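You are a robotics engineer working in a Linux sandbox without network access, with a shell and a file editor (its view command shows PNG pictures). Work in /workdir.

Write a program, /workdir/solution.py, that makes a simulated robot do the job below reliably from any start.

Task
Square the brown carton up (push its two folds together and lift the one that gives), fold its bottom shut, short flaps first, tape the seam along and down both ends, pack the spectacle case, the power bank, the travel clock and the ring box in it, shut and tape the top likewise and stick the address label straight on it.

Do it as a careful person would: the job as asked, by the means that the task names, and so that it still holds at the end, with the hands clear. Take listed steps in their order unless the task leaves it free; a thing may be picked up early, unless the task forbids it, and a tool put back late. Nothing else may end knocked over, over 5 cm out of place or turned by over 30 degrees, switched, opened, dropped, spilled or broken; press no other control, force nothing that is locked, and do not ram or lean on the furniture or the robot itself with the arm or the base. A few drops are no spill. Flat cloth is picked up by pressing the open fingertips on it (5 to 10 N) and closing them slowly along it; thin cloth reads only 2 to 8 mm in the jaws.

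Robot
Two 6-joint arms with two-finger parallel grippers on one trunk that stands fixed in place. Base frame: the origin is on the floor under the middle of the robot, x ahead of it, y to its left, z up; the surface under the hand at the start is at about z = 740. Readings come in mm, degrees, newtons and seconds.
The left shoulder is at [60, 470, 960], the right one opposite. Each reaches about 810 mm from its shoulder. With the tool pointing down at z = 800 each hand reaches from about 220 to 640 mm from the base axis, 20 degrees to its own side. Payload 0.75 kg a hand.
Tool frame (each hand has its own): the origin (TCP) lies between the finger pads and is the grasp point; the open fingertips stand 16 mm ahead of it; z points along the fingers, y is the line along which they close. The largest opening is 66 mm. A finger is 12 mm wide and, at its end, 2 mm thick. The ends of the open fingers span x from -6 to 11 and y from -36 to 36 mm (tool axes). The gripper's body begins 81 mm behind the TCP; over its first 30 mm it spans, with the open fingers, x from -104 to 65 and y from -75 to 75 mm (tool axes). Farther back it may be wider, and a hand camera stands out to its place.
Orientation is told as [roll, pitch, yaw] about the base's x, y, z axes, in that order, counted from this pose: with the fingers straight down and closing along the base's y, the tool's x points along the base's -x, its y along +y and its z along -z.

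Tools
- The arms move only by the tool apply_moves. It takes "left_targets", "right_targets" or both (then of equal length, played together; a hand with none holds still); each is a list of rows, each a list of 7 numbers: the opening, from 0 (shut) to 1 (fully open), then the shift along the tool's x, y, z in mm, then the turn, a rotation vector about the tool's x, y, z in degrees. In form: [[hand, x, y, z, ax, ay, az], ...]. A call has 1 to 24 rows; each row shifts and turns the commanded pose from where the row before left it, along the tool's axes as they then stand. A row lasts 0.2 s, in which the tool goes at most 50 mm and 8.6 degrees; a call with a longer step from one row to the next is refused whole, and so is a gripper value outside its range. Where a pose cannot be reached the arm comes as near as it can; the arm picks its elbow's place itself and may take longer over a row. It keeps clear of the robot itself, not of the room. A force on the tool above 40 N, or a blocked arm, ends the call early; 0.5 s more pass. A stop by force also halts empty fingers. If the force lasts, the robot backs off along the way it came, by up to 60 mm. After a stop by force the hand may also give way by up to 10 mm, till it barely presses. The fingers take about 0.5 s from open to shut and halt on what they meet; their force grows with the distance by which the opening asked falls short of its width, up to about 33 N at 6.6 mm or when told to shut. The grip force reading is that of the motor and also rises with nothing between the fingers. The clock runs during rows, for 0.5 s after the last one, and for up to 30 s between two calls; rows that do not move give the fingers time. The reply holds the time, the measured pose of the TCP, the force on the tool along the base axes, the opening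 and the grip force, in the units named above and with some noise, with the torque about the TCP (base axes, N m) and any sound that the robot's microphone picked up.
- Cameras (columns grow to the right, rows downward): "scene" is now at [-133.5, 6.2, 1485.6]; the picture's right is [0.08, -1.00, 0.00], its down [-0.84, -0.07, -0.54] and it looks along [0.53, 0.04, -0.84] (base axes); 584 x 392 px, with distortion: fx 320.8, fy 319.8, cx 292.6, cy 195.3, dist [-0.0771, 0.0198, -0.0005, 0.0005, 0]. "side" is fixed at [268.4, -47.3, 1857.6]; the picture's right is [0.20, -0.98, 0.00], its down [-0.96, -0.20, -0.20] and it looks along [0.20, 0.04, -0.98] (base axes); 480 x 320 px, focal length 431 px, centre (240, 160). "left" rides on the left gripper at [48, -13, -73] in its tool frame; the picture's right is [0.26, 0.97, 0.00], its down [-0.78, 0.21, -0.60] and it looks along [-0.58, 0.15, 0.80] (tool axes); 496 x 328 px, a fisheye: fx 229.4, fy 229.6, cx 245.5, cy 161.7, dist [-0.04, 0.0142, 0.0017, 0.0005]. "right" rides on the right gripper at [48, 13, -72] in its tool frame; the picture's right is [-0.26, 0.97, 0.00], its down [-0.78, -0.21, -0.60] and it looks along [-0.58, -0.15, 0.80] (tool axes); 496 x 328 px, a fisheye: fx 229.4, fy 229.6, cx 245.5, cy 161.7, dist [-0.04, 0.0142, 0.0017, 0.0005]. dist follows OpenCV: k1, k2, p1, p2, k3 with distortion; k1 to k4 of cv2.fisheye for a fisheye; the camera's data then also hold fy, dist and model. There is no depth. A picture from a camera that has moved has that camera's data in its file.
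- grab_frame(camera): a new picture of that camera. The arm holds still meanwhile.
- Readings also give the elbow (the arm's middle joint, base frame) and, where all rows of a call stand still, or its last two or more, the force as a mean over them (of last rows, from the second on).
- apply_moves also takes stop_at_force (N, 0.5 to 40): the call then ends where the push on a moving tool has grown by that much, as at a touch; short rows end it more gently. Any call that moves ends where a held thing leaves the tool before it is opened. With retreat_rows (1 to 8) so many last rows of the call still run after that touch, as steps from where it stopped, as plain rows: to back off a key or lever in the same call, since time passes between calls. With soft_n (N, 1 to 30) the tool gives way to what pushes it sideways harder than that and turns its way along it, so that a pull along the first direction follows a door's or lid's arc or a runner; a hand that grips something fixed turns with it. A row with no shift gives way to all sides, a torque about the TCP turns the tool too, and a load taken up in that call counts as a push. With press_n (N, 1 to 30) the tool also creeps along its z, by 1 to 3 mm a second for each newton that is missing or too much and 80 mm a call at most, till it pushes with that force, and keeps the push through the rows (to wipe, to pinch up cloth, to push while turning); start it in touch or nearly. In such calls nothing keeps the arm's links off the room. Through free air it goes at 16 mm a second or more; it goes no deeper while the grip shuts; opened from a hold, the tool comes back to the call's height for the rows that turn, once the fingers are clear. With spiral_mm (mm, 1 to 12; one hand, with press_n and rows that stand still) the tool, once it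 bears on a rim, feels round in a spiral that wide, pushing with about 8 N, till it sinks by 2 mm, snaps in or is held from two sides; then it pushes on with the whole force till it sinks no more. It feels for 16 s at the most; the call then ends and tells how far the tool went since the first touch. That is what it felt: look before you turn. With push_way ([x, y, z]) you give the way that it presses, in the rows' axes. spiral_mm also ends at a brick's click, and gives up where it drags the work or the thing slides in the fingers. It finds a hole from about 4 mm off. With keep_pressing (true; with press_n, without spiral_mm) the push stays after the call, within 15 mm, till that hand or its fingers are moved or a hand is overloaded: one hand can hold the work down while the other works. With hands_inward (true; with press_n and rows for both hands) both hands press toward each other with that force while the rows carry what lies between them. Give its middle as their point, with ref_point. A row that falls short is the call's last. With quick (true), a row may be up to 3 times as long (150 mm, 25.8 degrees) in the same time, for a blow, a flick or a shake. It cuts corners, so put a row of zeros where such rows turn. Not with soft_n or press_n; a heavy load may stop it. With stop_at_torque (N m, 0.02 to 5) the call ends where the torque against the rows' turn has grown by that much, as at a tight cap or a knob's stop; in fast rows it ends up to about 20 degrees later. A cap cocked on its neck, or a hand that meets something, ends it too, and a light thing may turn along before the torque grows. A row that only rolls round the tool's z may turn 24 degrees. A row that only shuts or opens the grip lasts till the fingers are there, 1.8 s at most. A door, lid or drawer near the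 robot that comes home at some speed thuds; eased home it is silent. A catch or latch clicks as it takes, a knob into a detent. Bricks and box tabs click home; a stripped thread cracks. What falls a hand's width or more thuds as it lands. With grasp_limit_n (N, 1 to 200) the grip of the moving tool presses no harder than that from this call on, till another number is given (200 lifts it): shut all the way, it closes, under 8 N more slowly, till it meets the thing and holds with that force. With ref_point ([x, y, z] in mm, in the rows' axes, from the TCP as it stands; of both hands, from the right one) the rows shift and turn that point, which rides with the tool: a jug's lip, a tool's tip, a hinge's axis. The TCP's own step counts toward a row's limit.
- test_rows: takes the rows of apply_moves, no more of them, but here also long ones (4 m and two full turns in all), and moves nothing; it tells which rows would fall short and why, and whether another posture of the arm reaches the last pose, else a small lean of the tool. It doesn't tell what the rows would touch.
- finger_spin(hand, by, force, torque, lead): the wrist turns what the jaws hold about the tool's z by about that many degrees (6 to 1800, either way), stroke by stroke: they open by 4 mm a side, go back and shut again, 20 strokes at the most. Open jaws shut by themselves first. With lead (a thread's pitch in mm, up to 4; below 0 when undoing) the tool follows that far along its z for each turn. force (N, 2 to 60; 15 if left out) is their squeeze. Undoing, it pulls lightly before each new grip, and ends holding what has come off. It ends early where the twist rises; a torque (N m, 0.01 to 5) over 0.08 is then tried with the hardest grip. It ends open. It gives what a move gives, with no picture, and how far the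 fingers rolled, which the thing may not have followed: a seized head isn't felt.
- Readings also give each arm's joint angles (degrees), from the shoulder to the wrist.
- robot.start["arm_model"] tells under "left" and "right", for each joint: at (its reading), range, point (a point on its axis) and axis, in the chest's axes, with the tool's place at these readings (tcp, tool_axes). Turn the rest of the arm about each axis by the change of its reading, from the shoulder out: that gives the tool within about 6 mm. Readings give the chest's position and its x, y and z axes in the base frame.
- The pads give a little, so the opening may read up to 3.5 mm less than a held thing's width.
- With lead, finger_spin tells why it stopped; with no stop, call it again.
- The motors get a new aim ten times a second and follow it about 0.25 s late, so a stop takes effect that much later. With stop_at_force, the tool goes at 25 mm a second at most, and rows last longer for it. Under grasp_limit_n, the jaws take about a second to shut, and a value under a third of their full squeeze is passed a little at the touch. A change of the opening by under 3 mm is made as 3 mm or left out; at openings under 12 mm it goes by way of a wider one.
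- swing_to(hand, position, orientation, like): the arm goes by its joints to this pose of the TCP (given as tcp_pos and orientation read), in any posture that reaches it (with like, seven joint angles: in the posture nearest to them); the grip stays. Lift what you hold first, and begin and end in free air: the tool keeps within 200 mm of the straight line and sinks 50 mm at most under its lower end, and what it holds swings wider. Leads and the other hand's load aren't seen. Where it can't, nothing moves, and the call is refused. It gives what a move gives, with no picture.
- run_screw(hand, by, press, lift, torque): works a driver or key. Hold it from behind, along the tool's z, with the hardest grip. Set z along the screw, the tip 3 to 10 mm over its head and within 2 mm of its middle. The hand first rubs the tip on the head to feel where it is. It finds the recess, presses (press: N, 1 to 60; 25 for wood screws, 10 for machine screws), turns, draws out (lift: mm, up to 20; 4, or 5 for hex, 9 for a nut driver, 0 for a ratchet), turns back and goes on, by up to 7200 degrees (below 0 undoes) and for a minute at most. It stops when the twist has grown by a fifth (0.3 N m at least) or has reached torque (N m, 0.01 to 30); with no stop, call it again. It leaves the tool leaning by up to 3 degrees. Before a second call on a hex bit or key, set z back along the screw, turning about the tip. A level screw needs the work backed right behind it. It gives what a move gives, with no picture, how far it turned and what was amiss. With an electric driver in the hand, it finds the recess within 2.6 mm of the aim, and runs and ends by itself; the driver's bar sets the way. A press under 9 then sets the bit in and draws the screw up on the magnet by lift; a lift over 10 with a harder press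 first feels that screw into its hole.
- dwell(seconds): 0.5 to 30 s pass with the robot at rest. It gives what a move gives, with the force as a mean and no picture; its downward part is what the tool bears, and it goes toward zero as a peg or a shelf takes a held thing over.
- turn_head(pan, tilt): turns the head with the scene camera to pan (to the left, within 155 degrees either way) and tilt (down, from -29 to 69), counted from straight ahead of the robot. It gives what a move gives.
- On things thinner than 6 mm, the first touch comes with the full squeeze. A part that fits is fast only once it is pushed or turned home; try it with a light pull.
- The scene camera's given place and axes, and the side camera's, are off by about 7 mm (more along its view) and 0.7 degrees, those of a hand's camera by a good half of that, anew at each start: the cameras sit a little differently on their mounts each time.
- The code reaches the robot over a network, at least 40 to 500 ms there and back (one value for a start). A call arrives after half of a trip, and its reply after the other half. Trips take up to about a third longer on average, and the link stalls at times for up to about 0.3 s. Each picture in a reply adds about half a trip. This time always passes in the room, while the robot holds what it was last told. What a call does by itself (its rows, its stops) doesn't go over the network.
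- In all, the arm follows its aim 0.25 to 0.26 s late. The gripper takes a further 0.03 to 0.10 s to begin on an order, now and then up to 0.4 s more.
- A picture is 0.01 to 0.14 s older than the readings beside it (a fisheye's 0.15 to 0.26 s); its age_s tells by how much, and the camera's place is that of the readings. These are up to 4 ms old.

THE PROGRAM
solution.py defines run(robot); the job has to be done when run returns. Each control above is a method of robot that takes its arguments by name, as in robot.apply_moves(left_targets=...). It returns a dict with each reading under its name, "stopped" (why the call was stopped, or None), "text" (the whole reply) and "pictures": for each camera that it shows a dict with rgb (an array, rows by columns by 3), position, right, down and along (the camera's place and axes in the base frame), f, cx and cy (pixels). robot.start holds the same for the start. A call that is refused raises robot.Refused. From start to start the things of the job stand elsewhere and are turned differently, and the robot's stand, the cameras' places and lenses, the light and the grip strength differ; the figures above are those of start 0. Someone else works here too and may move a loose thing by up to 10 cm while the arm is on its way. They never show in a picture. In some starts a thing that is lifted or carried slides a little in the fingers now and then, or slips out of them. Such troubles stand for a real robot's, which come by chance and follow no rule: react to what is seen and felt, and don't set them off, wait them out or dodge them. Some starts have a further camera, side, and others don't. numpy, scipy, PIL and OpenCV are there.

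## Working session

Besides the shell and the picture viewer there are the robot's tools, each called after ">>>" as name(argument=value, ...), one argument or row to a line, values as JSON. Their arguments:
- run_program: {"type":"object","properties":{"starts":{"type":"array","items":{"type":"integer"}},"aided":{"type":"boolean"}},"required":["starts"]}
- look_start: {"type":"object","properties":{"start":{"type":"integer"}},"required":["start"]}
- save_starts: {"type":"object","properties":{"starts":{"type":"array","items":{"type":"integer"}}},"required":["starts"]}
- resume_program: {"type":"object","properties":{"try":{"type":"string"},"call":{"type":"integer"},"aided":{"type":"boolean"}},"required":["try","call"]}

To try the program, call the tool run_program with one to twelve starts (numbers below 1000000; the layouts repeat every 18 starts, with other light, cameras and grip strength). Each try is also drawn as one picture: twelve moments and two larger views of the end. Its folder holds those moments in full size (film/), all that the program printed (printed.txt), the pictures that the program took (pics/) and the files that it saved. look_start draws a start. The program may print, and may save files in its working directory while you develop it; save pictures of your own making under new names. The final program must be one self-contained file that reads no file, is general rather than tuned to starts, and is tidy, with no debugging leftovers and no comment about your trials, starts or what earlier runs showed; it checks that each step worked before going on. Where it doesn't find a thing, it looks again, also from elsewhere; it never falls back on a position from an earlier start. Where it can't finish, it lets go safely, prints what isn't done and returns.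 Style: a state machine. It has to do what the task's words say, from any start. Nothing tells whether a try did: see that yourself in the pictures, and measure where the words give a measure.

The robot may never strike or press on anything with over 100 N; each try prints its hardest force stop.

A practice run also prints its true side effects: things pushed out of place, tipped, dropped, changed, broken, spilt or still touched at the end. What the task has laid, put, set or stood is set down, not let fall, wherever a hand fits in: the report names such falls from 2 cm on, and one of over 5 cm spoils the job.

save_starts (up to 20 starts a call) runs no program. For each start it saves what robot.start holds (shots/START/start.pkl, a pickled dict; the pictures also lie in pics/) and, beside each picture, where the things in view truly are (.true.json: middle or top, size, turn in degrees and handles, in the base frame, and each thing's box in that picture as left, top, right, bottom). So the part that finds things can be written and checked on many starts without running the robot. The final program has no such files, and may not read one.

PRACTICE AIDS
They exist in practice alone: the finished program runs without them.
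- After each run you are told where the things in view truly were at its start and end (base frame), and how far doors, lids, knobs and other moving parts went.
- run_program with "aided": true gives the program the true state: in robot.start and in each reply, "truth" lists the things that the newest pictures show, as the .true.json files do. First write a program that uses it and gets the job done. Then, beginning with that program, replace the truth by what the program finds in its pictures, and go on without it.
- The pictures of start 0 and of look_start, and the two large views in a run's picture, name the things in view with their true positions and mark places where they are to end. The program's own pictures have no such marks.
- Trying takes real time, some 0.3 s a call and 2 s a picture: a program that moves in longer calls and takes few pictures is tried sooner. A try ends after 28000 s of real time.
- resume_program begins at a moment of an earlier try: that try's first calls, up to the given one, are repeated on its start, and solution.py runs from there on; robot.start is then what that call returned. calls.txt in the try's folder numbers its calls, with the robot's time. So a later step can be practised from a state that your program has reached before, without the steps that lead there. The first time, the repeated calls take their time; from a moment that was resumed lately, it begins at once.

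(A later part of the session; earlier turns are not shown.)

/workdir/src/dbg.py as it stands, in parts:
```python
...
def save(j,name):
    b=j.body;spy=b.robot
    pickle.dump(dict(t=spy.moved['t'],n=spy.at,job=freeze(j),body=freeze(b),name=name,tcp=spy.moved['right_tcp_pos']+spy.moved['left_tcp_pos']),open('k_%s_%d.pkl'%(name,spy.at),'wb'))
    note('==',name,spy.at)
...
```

>>> run_program(
  starts=[90,91,92,93,94,95,99,101,102,103,105,106],
)

```text
start 90: the program ran to its end; ended at 1683 s after 682 calls; force stops 0; side effects: none; picture: runs/102_start90/film.png
truly, at the start (base frame, mm): brown carton middle [476.0, 19.0, 742.0], turned -95.0 degrees; spectacle case middle [312.0, 275.0, 757.0], turned -97.0 degrees; brown carton inside top [432.0, 23.0, 828.0], turned -95.0 degrees; power bank middle [462.0, 357.0, 751.0], turned 173.0 degrees; travel clock middle [353.0, 469.0, 753.0], turned 147.0 degrees; ring box middle [418.0, 224.0, 757.0], turned -161.0 degrees; address label middle [642.0, -410.0, 815.0], turned -60.0 degrees; brown carton front bottom flap middle [383.0, 27.0, 742.0], turned to 0.0 degrees (shut 90.0, open 0.0); brown carton back bottom flap middle [369.0, -142.0, 752.0], turned to 0.0 degrees (shut 90.0, open 0.0); brown carton left bottom flap middle [389.0, 62.0, 749.0], turned to 0.0 degrees (shut 90.0, open 0.0); brown carton back wall middle [462.0, -150.0, 752.0], turned to 178.0 degrees (shut 90.0, open 0.0); brown carton left wall middle [479.0, 54.0, 749.0], turned to 2.0 degrees (shut 90.0, open 0.0); brown carton left top flap middle [569.0, 47.0, 749.0], turned to 0.0 degrees (shut 90.0, open 0.0); brown carton front top flap middle [570.0, 12.0, 742.0], turned to 0.0 degrees (shut 90.0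, open 0.0); brown carton back top flap middle [556.0, -157.0, 752.0], turned to 0.0 degrees (shut 90.0, open 0.0)
truly, at the end (base frame, mm): brown carton middle [308.0, -150.0, 792.0], turned 144.0 degrees; spectacle case middle [350.0, -77.0, 762.0], turned -126.0 degrees; brown carton inside top [359.0, -80.0, 748.0], turned 144.0 degrees; power bank middle [413.0, -123.0, 758.0], turned -36.0 degrees; travel clock middle [304.0, -38.0, 760.0], turned -127.0 degrees; ring box middle [356.0, -79.0, 796.0], turned 144.0 degrees; address label middle [327.0, -111.0, 845.0], turned -126.0 degrees
truly, parts that move: brown carton front bottom flap turns from 90 (shut) to 0 (open) degrees: 0 at the start, 0 to 90.3 on the way, 90 at the end; brown carton back bottom flap turns from 90 (shut) to 0 (open) degrees: 0 at the start, 0 to 90.3 on the way, 90 at the end; brown carton left bottom flap turns from 90 (shut) to 0 (open) degrees: 0 at the start, -0.6 to 148 on the way, 89.7 at the end; brown carton back wall turns from 90 (shut) to 0 (open) degrees: 178 at the start, 45.4 to 178 on the way, 90.3 at the end; brown carton left wall turns from 90 (shut) to 0 (open) degrees: 2 at the start, 2 to 134.6 on the way, 89.7 at the end; brown carton left top flap turns from 90 (shut) to 0 (open) degrees: 0 at the start, -0.7 to 143.7 on the way, 89.9 at the end; brown carton front top flap turns from 90 (shut) to 0 (open) degrees: 0 at the start, 0 to 90.3 on the way, 90.1 at the end; brown carton back top flap turns from 90 (shut) to 0 (open) degrees: 0 at the start, 0 to 90.3 on the way, 90 at the end
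stow: the power bank did not go down freely
all done

start 91: the program ran to its end; ended at 1563 s after 680 calls; force stops 0; side effects: none; picture: runs/102_start91/film.png
truly, at the start (base frame, mm): brown carton middle [445.0, 45.0, 742.0], turned -90.0 degrees; spectacle case middle [370.0, 235.0, 757.0], turned -2.0 degrees; brown carton inside top [400.0, 45.0, 828.0], turned -90.0 degrees; power bank middle [486.0, 354.0, 751.0], turned -85.0 degrees; travel clock middle [381.0, 326.0, 753.0], turned 92.0 degrees; ring box middle [322.0, 421.0, 757.0], turned 148.0 degrees; address label middle [605.0, -410.0, 815.0], turned -90.0 degrees; brown carton front bottom flap middle [351.0, 45.0, 742.0], turned to 0.0 degrees (shut 90.0, open 0.0); brown carton back bottom flap middle [351.0, -125.0, 752.0], turned to 0.0 degrees (shut 90.0, open 0.0); brown carton left bottom flap middle [355.0, 80.0, 749.0], turned to 0.0 degrees (shut 90.0, open 0.0); brown carton back wall middle [445.0, -125.0, 752.0], turned to 178.0 degrees (shut 90.0, open 0.0); brown carton left wall middle [445.0, 80.0, 749.0], turned to 2.0 degrees (shut 90.0, open 0.0); brown carton front top flap middle [539.0, 45.0, 742.0], turned to 0.0 degrees (shut 90.0, open 0.0); brown carton left top flap middle [535.0, 80.0, 749.0], turned to 0.0 degrees (shut 90.0, open 0.0); brown carton back top flap middle [539.0, -125.0, 752.0], turned to 0.0 degrees (shut 90.0, open 0.0); red tape gun middle [411.0, -396.0, 769.0], turned 45.0 degrees
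truly, at the end (base frame, mm): brown carton middle [306.0, -154.0, 792.0], turned 143.0 degrees; spectacle case middle [350.0, -79.0, 762.0], turned -128.0 degrees; brown carton inside top [358.0, -85.0, 748.0], turned 143.0 degrees; power bank middle [411.0, -122.0, 758.0], turned 142.0 degrees; travel clock middle [301.0, -39.0, 760.0], turned -127.0 degrees; ring box middle [355.0, -83.0, 796.0], turned 54.0 degrees; address label middle [329.0, -119.0, 845.0], turned -128.0 degrees
truly, parts that move: brown carton front bottom flap turns from 90 (shut) to 0 (open) degrees: 0 at the start, 0 to 90.3 on the way, 90 at the end; brown carton back bottom flap turns from 90 (shut) to 0 (open) degrees: 0 at the start, 0 to 90.3 on the way, 90 at the end; brown carton left bottom flap turns from 90 (shut) to 0 (open) degrees: 0 at the start, -0.4 to 147.9 on the way, 89.7 at the end; brown carton back wall turns from 90 (shut) to 0 (open) degrees: 178 at the start, 45 to 178 on the way, 90.3 at the end; brown carton left wall turns from 90 (shut) to 0 (open) degrees: 2 at the start, 2 to 135 on the way, 89.7 at the end; brown carton front top flap turns from 90 (shut) to 0 (open) degrees: 0 at the start, 0 to 90.4 on the way, 90.1 at the end; brown carton left top flap turns from 90 (shut) to 0 (open) degrees: 0 at the start, -0.7 to 143.7 on the way, 89.9 at the end; brown carton back top flap turns from 90 (shut) to 0 (open) degrees: 0 at the start, -1.3 to 90.4 on the way, 90.1 at the end
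all done

start 92: the program ran to its end; ended at 1388 s after 626 calls; force stops 0; side effects: none; picture: runs/102_start92/film.png
truly, at the start (base frame, mm): spectacle case middle [355.0, 240.0, 757.0], turned 14.0 degrees; brown carton inside top [424.0, 34.0, 828.0], turned -119.0 degrees; power bank middle [434.0, 351.0, 751.0], turned 99.0 degrees; travel clock middle [560.0, 360.0, 753.0], turned -4.0 degrees; ring box middle [549.0, 258.0, 757.0], turned -47.0 degrees; address label middle [664.0, -377.0, 815.0], turned -115.0 degrees; brown carton left bottom flap middle [402.0, 87.0, 749.0], turned to 0.0 degrees (shut 90.0, open 0.0); brown carton back bottom flap middle [298.0, -90.0, 752.0], turned to 0.0 degrees (shut 90.0, open 0.0); brown carton front bottom flap middle [381.0, 58.0, 742.0], turned to 0.0 degrees (shut 90.0, open 0.0); brown carton back wall middle [380.0, -136.0, 752.0], turned to 178.0 degrees (shut 90.0, open 0.0); brown carton left wall middle [480.0, 43.0, 749.0], turned to 2.0 degrees (shut 90.0, open 0.0); brown carton back top flap middle [462.0, -181.0, 752.0], turned to 0.0 degrees (shut 90.0, open 0.0); brown carton left top flap middle [559.0, -1.0, 749.0], turned to 0.0 degrees (shut 90.0, open 0.0); brown carton front top flap middle [545.0, -33.0, 742.0], turned to 0.0 degrees (shut 90.0, open 0.0)
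truly, at the end (base frame, mm): brown carton middle [309.0, -158.0, 792.0], turned 142.0 degrees; spectacle case middle [355.0, -82.0, 762.0], turned -128.0 degrees; brown carton inside top [363.0, -90.0, 748.0], turned 142.0 degrees; power bank middle [416.0, -127.0, 758.0], turned -39.0 degrees; travel clock middle [309.0, -41.0, 760.0], turned 51.0 degrees; ring box middle [361.0, -84.0, 796.0], turned -128.0 degrees; address label middle [333.0, -123.0, 845.0], turned -129.0 degrees
truly, parts that move: brown carton left bottom flap turns from 90 (shut) to 0 (open) degrees: 0 at the start, -0.3 to 147.6 on the way, 89.7 at the end; brown carton back bottom flap turns from 90 (shut) to 0 (open) degrees: 0 at the start, 0 to 90.3 on the way, 90 at the end; brown carton front bottom flap turns from 90 (shut) to 0 (open) degrees: 0 at the start, 0 to 90.3 on the way, 90 at the end; brown carton back wall turns from 90 (shut) to 0 (open) degrees: 178 at the start, 45.1 to 178 on the way, 90.3 at the end; brown carton left wall turns from 90 (shut) to 0 (open) degrees: 2 at the start, 2 to 134.9 on the way, 89.7 at the end; brown carton back top flap turns from 90 (shut) to 0 (open) degrees: 0 at the start, 0 to 90.3 on the way, 90 at the end; brown carton left top flap turns from 90 (shut) to 0 (open) degrees: 0 at the start, -0.1 to 143.8 on the way, 89.8 at the end; brown carton front top flap turns from 90 (shut) to 0 (open) degrees: 0 at the start, 0 to 90.3 on the way, 90.1 at the end
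all done

start 93: the program ran to its end; ended at 1642 s after 645 calls; force stops 0; side effects: none; picture: runs/102_start93/film.png
truly, at the start (base frame, mm): spectacle case middle [449.0, 235.0, 757.0], turned 16.0 degrees; brown carton inside top [455.0, 16.0, 828.0], turned -94.0 degrees; power bank middle [585.0, 333.0, 751.0], turned -65.0 degrees; travel clock middle [317.0, 258.0, 753.0], turned 83.0 degrees; ring box middle [486.0, 355.0, 757.0], turned -104.0 degrees; address label middle [644.0, -387.0, 815.0], turned -86.0 degrees; brown carton back bottom flap middle [395.0, -150.0, 752.0], turned to 0.0 degrees (shut 90.0, open 0.0); brown carton back wall middle [489.0, -156.0, 752.0], turned to 178.0 degrees (shut 90.0, open 0.0); brown carton front bottom flap middle [406.0, 19.0, 742.0], turned to 0.0 degrees (shut 90.0, open 0.0); brown carton left bottom flap middle [412.0, 54.0, 749.0], turned to 0.0 degrees (shut 90.0, open 0.0); brown carton back top flap middle [582.0, -163.0, 752.0], turned to 0.0 degrees (shut 90.0, open 0.0); brown carton left wall middle [502.0, 48.0, 749.0], turned to 2.0 degrees (shut 90.0, open 0.0); brown carton front top flap middle [593.0, 7.0, 742.0], turned to 0.0 degrees (shut 90.0, open 0.0); red tape gun middle [399.0, -410.0, 769.0], turned 44.0 degrees; brown carton left top flap middle [592.0, 42.0, 749.0], turned to 0.0 degrees (shut 90.0, open 0.0); carton leaflet middle [774.0, -41.0, 873.0], turned -102.0 degrees
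truly, at the end (base frame, mm): brown carton middle [310.0, -163.0, 792.0], turned 143.0 degrees; spectacle case middle [354.0, -87.0, 762.0], turned -128.0 degrees; brown carton inside top [362.0, -94.0, 748.0], turned 143.0 degrees; power bank middle [414.0, -129.0, 758.0], turned -38.0 degrees; travel clock middle [303.0, -48.0, 760.0], turned 142.0 degrees; ring box middle [357.0, -87.0, 796.0], turned 143.0 degrees; address label middle [328.0, -128.0, 845.0], turned -129.0 degrees
truly, parts that move: brown carton back bottom flap turns from 90 (shut) to 0 (open) degrees: 0 at the start, 0 to 90.3 on the way, 90 at the end; brown carton back wall turns from 90 (shut) to 0 (open) degrees: 178 at the start, 45 to 178 on the way, 90.6 at the end; brown carton front bottom flap turns from 90 (shut) to 0 (open) degrees: 0 at the start, 0 to 90.3 on the way, 90 at the end; brown carton left bottom flap turns from 90 (shut) to 0 (open) degrees: 0 at the start, -1.2 to 147.8 on the way, 89.7 at the end; brown carton back top flap turns from 90 (shut) to 0 (open) degrees: 0 at the start, -0.4 to 90.3 on the way, 90 at the end; brown carton left wall turns from 90 (shut) to 0 (open) degrees: 2 at the start, 2 to 135 on the way, 89.4 at the end; brown carton front top flap turns from 90 (shut) to 0 (open) degrees: 0 at the start, -1.4 to 90.3 on the way, 90 at the end; brown carton left top flap turns from 90 (shut) to 0 (open) degrees: 0 at the start, 0 to 143.7 on the way, 89.7 at the end
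all done

start 94: the program ran to its end; ended at 1454 s after 643 calls; force stops 0; side effects: none; picture: runs/102_start94/film.png
truly, at the start (base frame, mm): brown carton middle [387.0, 34.0, 742.0], turned -78.0 degrees; spectacle case middle [345.0, 267.0, 757.0], turned -2.0 degrees; brown carton inside top [343.0, 24.0, 828.0], turned -78.0 degrees; power bank middle [529.0, 354.0, 751.0], turned -167.0 degrees; travel clock middle [312.0, 360.0, 753.0], turned 125.0 degrees; ring box middle [584.0, 262.0, 757.0], turned 163.0 degrees; address label middle [674.0, -356.0, 815.0], turned -95.0 degrees; brown carton front bottom flap middle [295.0, 13.0, 742.0], turned to 0.0 degrees (shut 90.0, open 0.0); brown carton back bottom flap middle [331.0, -152.0, 752.0], turned to 0.0 degrees (shut 90.0, open 0.0); brown carton left bottom flap middle [291.0, 49.0, 749.0], turned to 0.0 degrees (shut 90.0, open 0.0); brown carton back wall middle [423.0, -132.0, 752.0], turned to 178.0 degrees (shut 90.0, open 0.0); brown carton left wall middle [379.0, 68.0, 749.0], turned to 2.0 degrees (shut 90.0, open 0.0); brown carton front top flap middle [478.0, 54.0, 742.0], turned to 0.0 degrees (shut 90.0, open 0.0); brown carton left top flap middle [467.0, 87.0, 749.0], turned to 0.0 degrees (shut 90.0, open 0.0); brown carton back top flap middle [514.0, -112.0, 752.0], turned to 0.0 degrees (shut 90.0, open 0.0); red tape gun middle [402.0, -375.0, 769.0], turned 46.0 degrees
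truly, at the end (base frame, mm): brown carton middle [306.0, -159.0, 792.0], turned 142.0 degrees; spectacle case middle [354.0, -82.0, 762.0], turned -129.0 degrees; brown carton inside top [360.0, -90.0, 748.0], turned 142.0 degrees; power bank middle [415.0, -132.0, 758.0], turned 141.0 degrees; travel clock middle [303.0, -43.0, 760.0], turned -129.0 degrees; ring box middle [358.0, -86.0, 796.0], turned 141.0 degrees; address label middle [330.0, -125.0, 845.0], turned -128.0 degrees
truly, parts that move: brown carton front bottom flap turns from 90 (shut) to 0 (open) degrees: 0 at the start, 0 to 90.3 on the way, 90 at the end; brown carton back bottom flap turns from 90 (shut) to 0 (open) degrees: 0 at the start, 0 to 90.3 on the way, 90 at the end; brown carton left bottom flap turns from 90 (shut) to 0 (open) degrees: 0 at the start, -0.8 to 148 on the way, 89.7 at the end; brown carton back wall turns from 90 (shut) to 0 (open) degrees: 178 at the start, 45.1 to 178 on the way, 90.7 at the end; brown carton left wall turns from 90 (shut) to 0 (open) degrees: 2 at the start, 2 to 134.9 on the way, 89.3 at the end; brown carton front top flap turns from 90 (shut) to 0 (open) degrees: 0 at the start, 0 to 90.3 on the way, 90.1 at the end; brown carton left top flap turns from 90 (shut) to 0 (open) degrees: 0 at the start, 0 to 143.7 on the way, 89.9 at the end; brown carton back top flap turns from 90 (shut) to 0 (open) degrees: 0 at the start, -0.4 to 90.3 on the way, 90 at the end
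take_good: an arm was stopped
all done

start 95: the program ran to its end; ended at 1411 s after 623 calls; force stops 0; side effects: none; picture: runs/102_start95/film.png
truly, at the start (base frame, mm): spectacle case middle [405.0, 270.0, 757.0], turned -96.0 degrees; brown carton inside top [420.0, 17.0, 828.0], turned -99.0 degrees; power bank middle [525.0, 428.0, 751.0], turned -51.0 degrees; travel clock middle [404.0, 424.0, 753.0], turned -155.0 degrees; ring box middle [604.0, 244.0, 757.0], turned -149.0 degrees; address label middle [719.0, -375.0, 815.0], turned -99.0 degrees; brown carton back bottom flap middle [344.0, -143.0, 752.0], turned to 0.0 degrees (shut 90.0, open 0.0); brown carton back wall middle [436.0, -158.0, 752.0], turned to 178.0 degrees (shut 90.0, open 0.0); brown carton front bottom flap middle [371.0, 25.0, 742.0], turned to 0.0 degrees (shut 90.0, open 0.0); brown carton left bottom flap middle [381.0, 59.0, 749.0], turned to 0.0 degrees (shut 90.0, open 0.0); brown carton left wall middle [469.0, 45.0, 749.0], turned to 2.0 degrees (shut 90.0, open 0.0); brown carton back top flap middle [529.0, -173.0, 752.0], turned to 0.0 degrees (shut 90.0, open 0.0); brown carton front top flap middle [556.0, -5.0, 742.0], turned to 0.0 degrees (shut 90.0, open 0.0); brown carton left top flap middle [558.0, 30.0, 749.0], turned to 0.0 degrees (shut 90.0, open 0.0); red tape gun middle [504.0, -379.0, 769.0], turned 48.0 degrees
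truly, at the end (base frame, mm): brown carton middle [309.0, -157.0, 792.0], turned 143.0 degrees; spectacle case middle [356.0, -81.0, 762.0], turned -128.0 degrees; brown carton inside top [361.0, -88.0, 748.0], turned 143.0 degrees; power bank middle [415.0, -124.0, 758.0], turned 142.0 degrees; travel clock middle [304.0, -39.0, 760.0], turned -38.0 degrees; ring box middle [358.0, -83.0, 796.0], turned -128.0 degrees; address label middle [330.0, -121.0, 845.0], turned -127.0 degrees
truly, parts that move: brown carton back bottom flap turns from 90 (shut) to 0 (open) degrees: 0 at the start, 0 to 90.3 on the way, 90 at the end; brown carton back wall turns from 90 (shut) to 0 (open) degrees: 178 at the start, 45 to 178 on the way, 90.4 at the end; brown carton front bottom flap turns from 90 (shut) to 0 (open) degrees: 0 at the start, 0 to 90.3 on the way, 90 at the end; brown carton left bottom flap turns from 90 (shut) to 0 (open) degrees: 0 at the start, -0.4 to 147.5 on the way, 89.7 at the end; brown carton left wall turns from 90 (shut) to 0 (open) degrees: 2 at the start, 2 to 135 on the way, 89.6 at the end; brown carton back top flap turns from 90 (shut) to 0 (open) degrees: 0 at the start, -1.4 to 90.3 on the way, 90.1 at the end; brown carton front top flap turns from 90 (shut) to 0 (open) degrees: 0 at the start, 0 to 90.3 on the way, 90.1 at the end; brown carton left top flap turns from 90 (shut) to 0 (open) degrees: 0 at the start, -0.6 to 143.7 on the way, 89.8 at the end
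all done

start 99: the program ran to its end; ended at 1544 s after 664 calls; force stops 0; side effects: none; picture: runs/102_start99/film.png
truly, at the start (base frame, mm): brown carton middle [447.0, 33.0, 742.0], turned -111.0 degrees; spectacle case middle [321.0, 231.0, 757.0], turned 5.0 degrees; brown carton inside top [405.0, 49.0, 828.0], turned -111.0 degrees; power bank middle [402.0, 361.0, 751.0], turned -115.0 degrees; travel clock middle [252.0, 315.0, 753.0], turned 88.0 degrees; ring box middle [290.0, 455.0, 757.0], turned -1.0 degrees; address label middle [566.0, -449.0, 815.0], turned -92.0 degrees; brown carton back bottom flap middle [300.0, -93.0, 752.0], turned to 0.0 degrees (shut 90.0, open 0.0); brown carton front bottom flap middle [359.0, 66.0, 742.0], turned to 0.0 degrees (shut 90.0, open 0.0); brown carton back wall middle [387.0, -126.0, 752.0], turned to 178.0 degrees (shut 90.0, open 0.0); brown carton left bottom flap middle [375.0, 98.0, 749.0], turned to 0.0 degrees (shut 90.0, open 0.0); brown carton left wall middle [459.0, 66.0, 749.0], turned to 2.0 degrees (shut 90.0, open 0.0); brown carton back top flap middle [475.0, -159.0, 752.0], turned to 0.0 degrees (shut 90.0, open 0.0); brown carton front top flap middle [535.0, 0.0, 742.0], turned to 0.0 degrees (shut 90.0, open 0.0); brown carton left top flap middle [544.0, 34.0, 749.0], turned to 0.0 degrees (shut 90.0, open 0.0)
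truly, at the end (base frame, mm): brown carton middle [311.0, -159.0, 792.0], turned 142.0 degrees; spectacle case middle [359.0, -86.0, 760.0], turned -129.0 degrees; brown carton inside top [365.0, -91.0, 748.0], turned 142.0 degrees; power bank middle [420.0, -128.0, 758.0], turned 142.0 degrees; travel clock middle [312.0, -43.0, 760.0], turned 51.0 degrees; ring box middle [362.0, -84.0, 794.0], turned -128.0 degrees; address label middle [333.0, -123.0, 845.0], turned -128.0 degrees
truly, parts that move: brown carton back bottom flap turns from 90 (shut) to 0 (open) degrees: 0 at the start, 0 to 90.3 on the way, 90 at the end; brown carton front bottom flap turns from 90 (shut) to 0 (open) degrees: 0 at the start, 0 to 90.3 on the way, 90 at the end; brown carton back wall turns from 90 (shut) to 0 (open) degrees: 178 at the start, 45.2 to 178 on the way, 90.2 at the end; brown carton left bottom flap turns from 90 (shut) to 0 (open) degrees: 0 at the start, -0.6 to 147.7 on the way, 89.7 at the end; brown carton left wall turns from 90 (shut) to 0 (open) degrees: 2 at the start, 2 to 134.8 on the way, 89.8 at the end; brown carton back top flap turns from 90 (shut) to 0 (open) degrees: 0 at the start, -2.6 to 90.4 on the way, 89.9 at the end; brown carton front top flap turns from 90 (shut) to 0 (open) degrees: 0 at the start, 0 to 90.4 on the way, 90.2 at the end; brown carton left top flap turns from 90 (shut) to 0 (open) degrees: 0 at the start, -1.1 to 143.8 on the way, 89.9 at the end
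all done

start 101: the program ran to its end; ended at 1478 s after 666 calls; force stops 0; side effects: none; picture: runs/102_start101/film.png
truly, at the start (base frame, mm): spectacle case middle [384.0, 227.0, 757.0], turned 4.0 degrees; brown carton inside top [401.0, 29.0, 828.0], turned -103.0 degrees; power bank middle [574.0, 305.0, 751.0], turned -85.0 degrees; travel clock middle [377.0, 359.0, 753.0], turned 136.0 degrees; ring box middle [468.0, 337.0, 757.0], turned 85.0 degrees; address label middle [703.0, -361.0, 815.0], turned -117.0 degrees; brown carton back bottom flap middle [315.0, -126.0, 752.0], turned to 0.0 degrees (shut 90.0, open 0.0); brown carton back wall middle [407.0, -147.0, 752.0], turned to 178.0 degrees (shut 90.0, open 0.0); brown carton front bottom flap middle [353.0, 39.0, 742.0], turned to 0.0 degrees (shut 90.0, open 0.0); brown carton left bottom flap middle [364.0, 73.0, 749.0], turned to 0.0 degrees (shut 90.0, open 0.0); brown carton left wall middle [452.0, 53.0, 749.0], turned to 2.0 degrees (shut 90.0, open 0.0); brown carton back top flap middle [498.0, -168.0, 752.0], turned to 0.0 degrees (shut 90.0, open 0.0); brown carton front top flap middle [536.0, -2.0, 742.0], turned to 0.0 degrees (shut 90.0, open 0.0); brown carton left top flap middle [540.0, 33.0, 749.0], turned to 0.0 degrees (shut 90.0, open 0.0); red tape gun middle [475.0, -410.0, 769.0], turned 47.0 degrees
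truly, at the end (base frame, mm): brown carton middle [305.0, -157.0, 792.0], turned 142.0 degrees; spectacle case middle [350.0, -85.0, 762.0], turned -129.0 degrees; brown carton inside top [358.0, -88.0, 748.0], turned 142.0 degrees; power bank middle [410.0, -128.0, 758.0], turned 140.0 degrees; travel clock middle [302.0, -40.0, 760.0], turned -130.0 degrees; ring box middle [355.0, -83.0, 796.0], turned 52.0 degrees; address label middle [326.0, -121.0, 845.0], turned -128.0 degrees
truly, parts that move: brown carton back bottom flap turns from 90 (shut) to 0 (open) degrees: 0 at the start, 0 to 90.3 on the way, 90 at the end; brown carton back wall turns from 90 (shut) to 0 (open) degrees: 178 at the start, 45.1 to 178 on the way, 90.9 at the end; brown carton front bottom flap turns from 90 (shut) to 0 (open) degrees: 0 at the start, 0 to 90.3 on the way, 90 at the end; brown carton left bottom flap turns from 90 (shut) to 0 (open) degrees: 0 at the start, 0 to 149.1 on the way, 89.7 at the end; brown carton left wall turns from 90 (shut) to 0 (open) degrees: 2 at the start, 2 to 134.9 on the way, 89.1 at the end; brown carton back top flap turns from 90 (shut) to 0 (open) degrees: 0 at the start, -0.3 to 90.3 on the way, 90 at the end; brown carton front top flap turns from 90 (shut) to 0 (open) degrees: 0 at the start, -0.2 to 90.3 on the way, 89.9 at the end; brown carton left top flap turns from 90 (shut) to 0 (open) degrees: 0 at the start, 0 to 143.7 on the way, 89.8 at the end
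take_good: an arm was stopped
all done

start 102: the program ran to its end; ended at 1491 s after 638 calls; force stops 0; side effects: none; picture: runs/102_start102/film.png
truly, at the start (base frame, mm): spectacle case middle [350.0, 266.0, 757.0], turned -17.0 degrees; brown carton inside top [309.0, 54.0, 828.0], turned -79.0 degrees; power bank middle [438.0, 388.0, 751.0], turned -66.0 degrees; travel clock middle [487.0, 261.0, 753.0], turned 83.0 degrees; ring box middle [609.0, 309.0, 757.0], turned 79.0 degrees; address label middle [725.0, -362.0, 815.0], turned -100.0 degrees; brown carton back bottom flap middle [293.0, -122.0, 752.0], turned to 0.0 degrees (shut 90.0, open 0.0); brown carton back wall middle [385.0, -105.0, 752.0], turned to 178.0 degrees (shut 90.0, open 0.0); brown carton front bottom flap middle [261.0, 45.0, 742.0], turned to 0.0 degrees (shut 90.0, open 0.0); brown carton left bottom flap middle [258.0, 80.0, 749.0], turned to 0.0 degrees (shut 90.0, open 0.0); brown carton left wall middle [347.0, 97.0, 749.0], turned to 2.0 degrees (shut 90.0, open 0.0); brown carton back top flap middle [477.0, -87.0, 752.0], turned to 0.0 degrees (shut 90.0, open 0.0); brown carton front top flap middle [445.0, 80.0, 742.0], turned to 0.0 degrees (shut 90.0, open 0.0); brown carton left top flap middle [435.0, 113.0, 749.0], turned to 0.0 degrees (shut 90.0, open 0.0); red tape gun middle [503.0, -365.0, 769.0], turned 50.0 degrees
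truly, at the end (base frame, mm): brown carton middle [306.0, -155.0, 792.0], turned 142.0 degrees; spectacle case middle [352.0, -81.0, 762.0], turned -129.0 degrees; brown carton inside top [359.0, -86.0, 748.0], turned 142.0 degrees; power bank middle [413.0, -128.0, 758.0], turned 142.0 degrees; travel clock middle [304.0, -42.0, 760.0], turned -129.0 degrees; ring box middle [356.0, -83.0, 796.0], turned 52.0 degrees; address label middle [336.0, -122.0, 845.0], turned -128.0 degrees
truly, parts that move: brown carton back bottom flap turns from 90 (shut) to 0 (open) degrees: 0 at the start, 0 to 90.3 on the way, 90 at the end; brown carton back wall turns from 90 (shut) to 0 (open) degrees: 178 at the start, 45.2 to 178 on the way, 90.5 at the end; brown carton front bottom flap turns from 90 (shut) to 0 (open) degrees: 0 at the start, 0 to 90.3 on the way, 90 at the end; brown carton left bottom flap turns from 90 (shut) to 0 (open) degrees: 0 at the start, -0.7 to 147.4 on the way, 89.7 at the end; brown carton left wall turns from 90 (shut) to 0 (open) degrees: 2 at the start, 2 to 134.8 on the way, 89.5 at the end; brown carton back top flap turns from 90 (shut) to 0 (open) degrees: 0 at the start, 0 to 90.3 on the way, 90 at the end; brown carton front top flap turns from 90 (shut) to 0 (open) degrees: 0 at the start, 0 to 90.3 on the way, 90.2 at the end; brown carton left top flap turns from 90 (shut) to 0 (open) degrees: 0 at the start, -0.1 to 143.7 on the way, 89.9 at the end
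all done

start 103: the program ran to its end; ended at 1502 s after 683 calls; force stops 0; side effects: none; picture: runs/102_start103/film.png
truly, at the start (base frame, mm): brown carton middle [422.0, 46.0, 742.0], turned -94.0 degrees; spectacle case middle [352.0, 259.0, 757.0], turned -32.0 degrees; brown carton inside top [378.0, 48.0, 828.0], turned -94.0 degrees; power bank middle [612.0, 373.0, 751.0], turned -19.0 degrees; travel clock middle [299.0, 379.0, 753.0], turned -134.0 degrees; ring box middle [454.0, 417.0, 757.0], turned 130.0 degrees; address label middle [650.0, -352.0, 815.0], turned -116.0 degrees; brown carton back bottom flap middle [318.0, -118.0, 752.0], turned to 0.0 degrees (shut 90.0, open 0.0); brown carton front bottom flap middle [329.0, 52.0, 742.0], turned to 0.0 degrees (shut 90.0, open 0.0); brown carton left bottom flap middle [335.0, 87.0, 749.0], turned to 0.0 degrees (shut 90.0, open 0.0); brown carton back wall middle [411.0, -124.0, 752.0], turned to 178.0 degrees (shut 90.0, open 0.0); brown carton left wall middle [425.0, 81.0, 749.0], turned to 2.0 degrees (shut 90.0, open 0.0); brown carton back top flap middle [505.0, -130.0, 752.0], turned to 0.0 degrees (shut 90.0, open 0.0); brown carton front top flap middle [516.0, 39.0, 742.0], turned to 0.0 degrees (shut 90.0, open 0.0); brown carton left top flap middle [514.0, 75.0, 749.0], turned to 0.0 degrees (shut 90.0, open 0.0)
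truly, at the end (base frame, mm): brown carton middle [323.0, -161.0, 792.0], turned 147.0 degrees; spectacle case middle [364.0, -81.0, 762.0], turned -124.0 degrees; brown carton inside top [370.0, -88.0, 748.0], turned 147.0 degrees; power bank middle [428.0, -118.0, 758.0], turned -33.0 degrees; travel clock middle [310.0, -46.0, 760.0], turned -124.0 degrees; ring box middle [370.0, -86.0, 796.0], turned 57.0 degrees; address label middle [341.0, -122.0, 845.0], turned -124.0 degrees
truly, parts that move: brown carton back bottom flap turns from 90 (shut) to 0 (open) degrees: 0 at the start, 0 to 90.3 on the way, 90 at the end; brown carton front bottom flap turns from 90 (shut) to 0 (open) degrees: 0 at the start, 0 to 90.3 on the way, 90 at the end; brown carton left bottom flap turns from 90 (shut) to 0 (open) degrees: 0 at the start, 0 to 148.5 on the way, 89.7 at the end; brown carton back wall turns from 90 (shut) to 0 (open) degrees: 178 at the start, 45 to 178 on the way, 90.8 at the end; brown carton left wall turns from 90 (shut) to 0 (open) degrees: 2 at the start, 2 to 135 on the way, 89.2 at the end; brown carton back top flap turns from 90 (shut) to 0 (open) degrees: 0 at the start, -3.1 to 90.3 on the way, 90 at the end; brown carton front top flap turns from 90 (shut) to 0 (open) degrees: 0 at the start, -0.3 to 90.3 on the way, 90 at the end; brown carton left top flap turns from 90 (shut) to 0 (open) degrees: 0 at the start, -0.5 to 143.7 on the way, 89.7 at the end
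all done

start 105: the program ran to its end; ended at 1519 s after 686 calls; force stops 0; side effects: none; picture: runs/102_start105/film.png
truly, at the start (base frame, mm): brown carton middle [475.0, 44.0, 742.0], turned -93.0 degrees; spectacle case middle [385.0, 235.0, 757.0], turned 4.0 degrees; brown carton inside top [430.0, 46.0, 828.0], turned -93.0 degrees; power bank middle [444.0, 336.0, 751.0], turned 128.0 degrees; travel clock middle [307.0, 336.0, 753.0], turned -113.0 degrees; ring box middle [608.0, 263.0, 757.0], turned -150.0 degrees; address label middle [640.0, -454.0, 815.0], turned -72.0 degrees; brown carton back bottom flap middle [374.0, -121.0, 752.0], turned to 0.0 degrees (shut 90.0, open 0.0); brown carton front bottom flap middle [381.0, 48.0, 742.0], turned to 0.0 degrees (shut 90.0, open 0.0); brown carton left bottom flap middle [387.0, 83.0, 749.0], turned to 0.0 degrees (shut 90.0, open 0.0); brown carton back wall middle [467.0, -125.0, 752.0], turned to 178.0 degrees (shut 90.0, open 0.0); brown carton left wall middle [477.0, 79.0, 749.0], turned to 2.0 degrees (shut 90.0, open 0.0); brown carton back top flap middle [561.0, -130.0, 752.0], turned to 0.0 degrees (shut 90.0, open 0.0); brown carton front top flap middle [569.0, 40.0, 742.0], turned to 0.0 degrees (shut 90.0, open 0.0); brown carton left top flap middle [566.0, 75.0, 749.0], turned to 0.0 degrees (shut 90.0, open 0.0); red tape gun middle [437.0, -402.0, 769.0], turned 56.0 degrees
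truly, at the end (base frame, mm): brown carton middle [309.0, -157.0, 792.0], turned 143.0 degrees; spectacle case middle [352.0, -81.0, 762.0], turned -127.0 degrees; brown carton inside top [361.0, -88.0, 748.0], turned 143.0 degrees; power bank middle [414.0, -124.0, 758.0], turned -38.0 degrees; travel clock middle [304.0, -41.0, 760.0], turned -37.0 degrees; ring box middle [358.0, -82.0, 796.0], turned -127.0 degrees; address label middle [326.0, -120.0, 845.0], turned -127.0 degrees
truly, parts that move: brown carton back bottom flap turns from 90 (shut) to 0 (open) degrees: 0 at the start, 0 to 90.3 on the way, 90 at the end; brown carton front bottom flap turns from 90 (shut) to 0 (open) degrees: 0 at the start, 0 to 90.3 on the way, 90 at the end; brown carton left bottom flap turns from 90 (shut) to 0 (open) degrees: 0 at the start, -1.7 to 147.8 on the way, 89.7 at the end; brown carton back wall turns from 90 (shut) to 0 (open) degrees: 178 at the start, 45 to 178 on the way, 90.4 at the end; brown carton left wall turns from 90 (shut) to 0 (open) degrees: 2 at the start, 2 to 135 on the way, 89.6 at the end; brown carton back top flap turns from 90 (shut) to 0 (open) degrees: 0 at the start, -0.3 to 90.3 on the way, 90 at the end; brown carton front top flap turns from 90 (shut) to 0 (open) degrees: 0 at the start, -0.1 to 90.3 on the way, 90.2 at the end; brown carton left top flap turns from 90 (shut) to 0 (open) degrees: 0 at the start, -0.8 to 143.7 on the way, 89.9 at the end
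take_gun: an arm was stopped
all done

start 106: the program ran to its end; ended at 1634 s after 677 calls; force stops 0; side effects: none; picture: runs/102_start106/film.png
truly, at the start (base frame, mm): brown carton middle [358.0, 44.0, 742.0], turned -73.0 degrees; spectacle case middle [378.0, 264.0, 757.0], turned -9.0 degrees; brown carton inside top [316.0, 31.0, 828.0], turned -73.0 degrees; power bank middle [550.0, 306.0, 751.0], turned -95.0 degrees; travel clock middle [504.0, 435.0, 753.0], turned 115.0 degrees; ring box middle [411.0, 352.0, 757.0], turned -120.0 degrees; address label middle [659.0, -383.0, 815.0], turned -85.0 degrees; brown carton front bottom flap middle [268.0, 17.0, 742.0], turned to 0.0 degrees (shut 90.0, open 0.0); brown carton left bottom flap middle [262.0, 52.0, 749.0], turned to 0.0 degrees (shut 90.0, open 0.0); brown carton left wall middle [348.0, 78.0, 749.0], turned to 2.0 degrees (shut 90.0, open 0.0); brown carton back bottom flap middle [317.0, -146.0, 752.0], turned to 0.0 degrees (shut 90.0, open 0.0); brown carton back wall middle [407.0, -119.0, 752.0], turned to 178.0 degrees (shut 90.0, open 0.0); brown carton front top flap middle [448.0, 71.0, 742.0], turned to 0.0 degrees (shut 90.0, open 0.0); brown carton left top flap middle [434.0, 104.0, 749.0], turned to 0.0 degrees (shut 90.0, open 0.0); brown carton back top flap middle [497.0, -92.0, 752.0], turned to 0.0 degrees (shut 90.0, open 0.0); red tape gun middle [438.0, -425.0, 769.0], turned 58.0 degrees
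truly, at the end (base frame, mm): brown carton middle [312.0, -156.0, 792.0], turned 144.0 degrees; spectacle case middle [358.0, -80.0, 762.0], turned -127.0 degrees; brown carton inside top [363.0, -86.0, 748.0], turned 144.0 degrees; power bank middle [418.0, -125.0, 758.0], turned 143.0 degrees; travel clock middle [306.0, -43.0, 760.0], turned -127.0 degrees; ring box middle [361.0, -83.0, 796.0], turned 144.0 degrees; address label middle [334.0, -123.0, 845.0], turned -127.0 degrees
truly, parts that move: brown carton front bottom flap turns from 90 (shut) to 0 (open) degrees: 0 at the start, 0 to 90.4 on the way, 90 at the end; brown carton left bottom flap turns from 90 (shut) to 0 (open) degrees: 0 at the start, -0.7 to 150.8 on the way, 89.7 at the end; brown carton left wall turns from 90 (shut) to 0 (open) degrees: 2 at the start, 2 to 135 on the way, 89.8 at the end; brown carton back bottom flap turns from 90 (shut) to 0 (open) degrees: 0 at the start, 0 to 90.4 on the way, 90 at the end; brown carton back wall turns from 90 (shut) to 0 (open) degrees: 178 at the start, 45 to 178 on the way, 90.2 at the end; brown carton front top flap turns from 90 (shut) to 0 (open) degrees: 0 at the start, 0 to 90.4 on the way, 90.1 at the end; brown carton left top flap turns from 90 (shut) to 0 (open) degrees: 0 at the start, -1.3 to 143.8 on the way, 89.9 at the end; brown carton back top flap turns from 90 (shut) to 0 (open) degrees: 0 at the start, -0.1 to 90.4 on the way, 90 at the end
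all done
```

```bash
cd /workdir && for s in 90 94 101 105; do echo "== $s"; cat runs/102_start$s/printed.txt; ls runs/102_start$s; grep -n -i -E "stop|block" runs/102_start$s/calls.txt | head -20; done; head -5 runs/102_start94/calls.txt; python3 -c "
from PIL import Image
print(Image.open('runs/102_start90/film.png').size)"; ls runs/102_start90/film; ls runs/102_start90/pics | wc -l
```

```text
== 90
stow: the power bank did not go down freely
all done
calls.txt
film
film.png
pics
printed.txt
solution.py
== 94
take_good: an arm was stopped
all done
calls.txt
film
film.png
pics
printed.txt
solution.py
== 101
take_good: an arm was stopped
all done
calls.txt
film
film.png
pics
printed.txt
solution.py
== 105
take_gun: an arm was stopped
all done
calls.txt
film
film.png
pics
printed.txt
solution.py
1 1.1 s turn_head
2 6.3 s apply_moves
3 7.1 s swing_to
4 7.9 s swing_to
5 8.0 s grab_frame
(1280, 1000)
00_0s.png
01_107s.png
02_341s.png
03_521s.png
04_818s.png
05_899s.png
06_1025s.png
07_1101s.png
08_1266s.png
09_1374s.png
10_1546s.png
11_1683s.png
200
```

View /workdir/runs/102_start90/film.png

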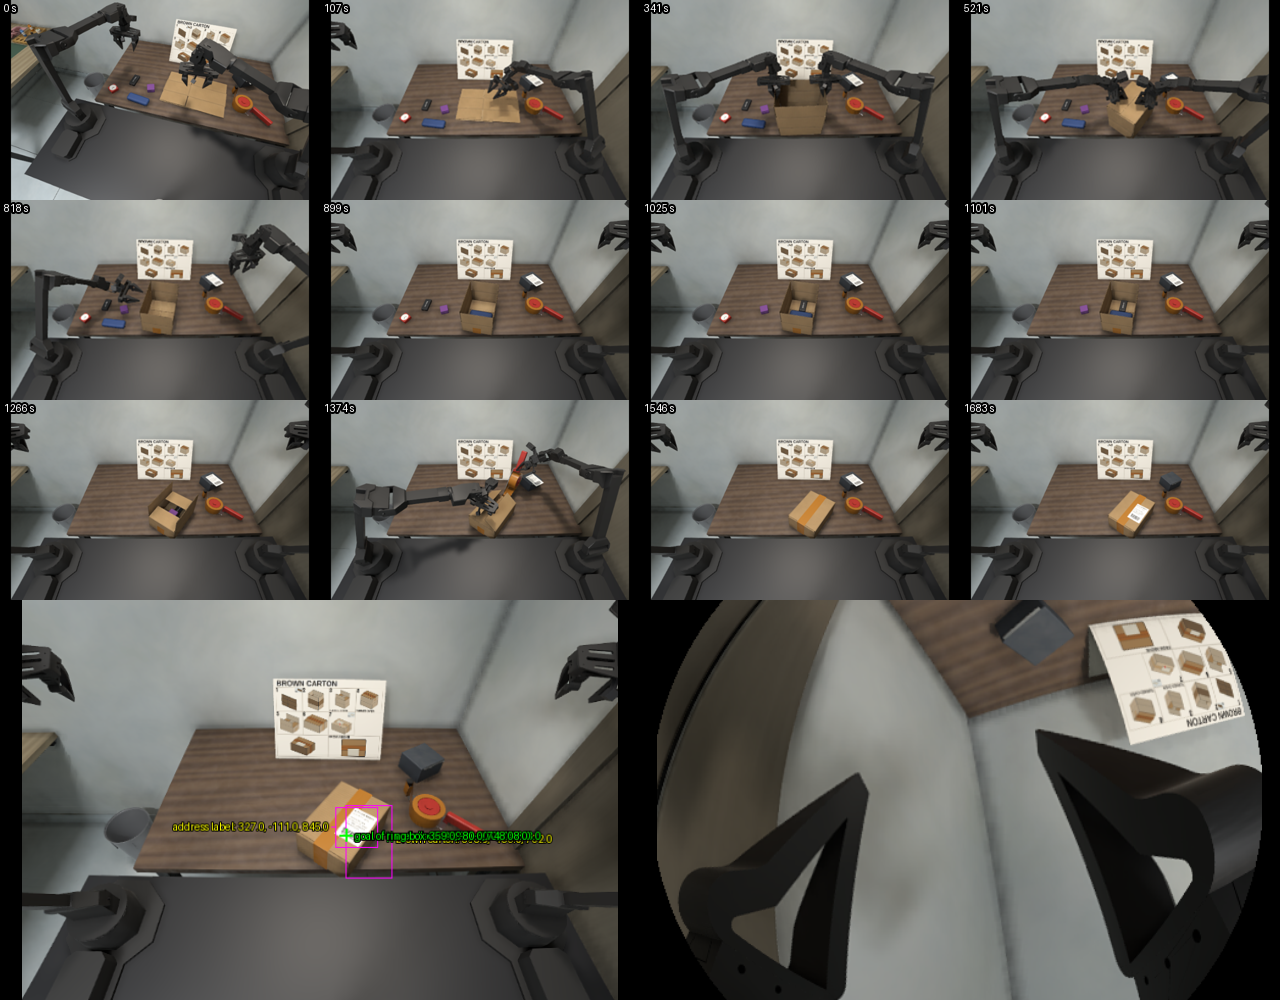

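```bash
cd /workdir && grep -n -B14 -A6 "an arm was stopped" solution.py | head -120; ls runs/102_start94/pics | head -20; ls runs/102_start94/pics | tail -5; cat m2.py
```

```text
624-            for arm in self.arms.values():
625-                arm.anchor()
626-            if "stop_at_force" in options:
627-                return False
628-            return self.resume(rest, knocks if re.search("force|blocked", why or "blocked") else 0)
629-        return True
630-
631-    def resume(self, steps, knocks):
632-        """Goes on gently after a knock that has left the hands close to their way."""
633-        for name, rest in steps.items():
634-            arm, (goal, grip) = self.arms[name], rest[0]
635-            goal = arm.kin.fk(goal) if goal.ndim == 1 else goal
636-            if not knocks or distance(arm.T, goal) > 30:
637-                self.left.push = self.right.push = np.zeros(3)
638:                raise Failed("an arm was stopped")
639-            steps[name] = [(blend(arm.T, goal, s), grip) for s in np.linspace(0, 1, 12)] + rest + rest[-1:] * 2
640-        return self.play(steps, knocks - 1)
641-
642-    def opening(self, name, grip):
643-        grip = grip.get(name) if isinstance(grip, dict) else grip
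644-        return self.arms[name].grip if grip is None else grip
000_left.json
000_left.png
000_right.json
000_right.png
000_scene.json
000_scene.png
000_side.json
000_side.png
006_scene.json
006_scene.png
011_left.json
011_left.png
016_left.json
016_left.png
020_left.json
020_left.png
025_left.json
025_left.png
029_left.json
029_left.png
654_right.png
658_scene.json
658_scene.png
668_right.json
668_right.png
from vis import *
import sys
tiles=[]
for s in sys.argv[2:]:
    R=Replay(sys.argv[1]+'_start'+s);row=[]
    for f in sorted(glob.glob(R.dir+'/k_check_tape_*.pkl'),key=lambda f:int(f[:-4].split('_')[-1])):
        c=pickle.load(open(f,'rb'));restore(R.j,c);n=c['n']
        k=[k for k,i in enumerate(R.grabs) if R.log[i][0]>n and R.log[i][2]['camera']=='right'][0]
        for kk,cam,x in((k-1,'scene',1),(k,'right',-1)):
            P=R.use(kk).look(cam);rim=R.j.carton.rim
            # unfold: 60 mm of the top and 95 mm of the wall
            v=np.arange(-60,95,1.);u=np.arange(-50,50,1.)
            pts=np.array([[(x*(124+min(a,0)),b,2-max(a,0)) for b in u] for a in v])
            row.append((255*(sample(P.rgb,P.project(apply(rim,pts)))/255.)**.7).astype('uint8')[...,::-1])
    t=np.hstack(row[:4]);t=cv2.copyMakeBorder(t,0,8,0,14,0);cv2.putText(t,s,(2,12),0,.45,(255,255,255));tiles.append(t)
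while len(tiles)%3: tiles.append(0*tiles[0])
cv2.imwrite('v/f.png',np.vstack([np.hstack(tiles[i:i+3]) for i in range(0,len(tiles),3)]))
```

```bash
cd /workdir && mkdir -p v && python3 - <<'E'
from PIL import Image, ImageDraw
import glob
S=[90,91,92,93,94,95,99,101,102,103,105,106]
W=Image.new('RGB',(1280,960))
for i,s in enumerate(S):
    f=sorted(glob.glob(f'runs/102_start{s}/film/*.png'))[-1]
    im=Image.open(f).convert('RGB')
    w,h=im.size
    c=im.crop((int(w*.42),int(h*.33),int(w*.42)+int(h*.45),int(h*.78))).resize((320,320),Image.LANCZOS)
    ImageDraw.Draw(c).text((4,4),str(s),fill=(255,255,0))
    W.paste(c,((i%4)*320,(i//4)*320))
W.save('v/end102.png'); print(im.size)
E
```

```text
(640, 400)
```

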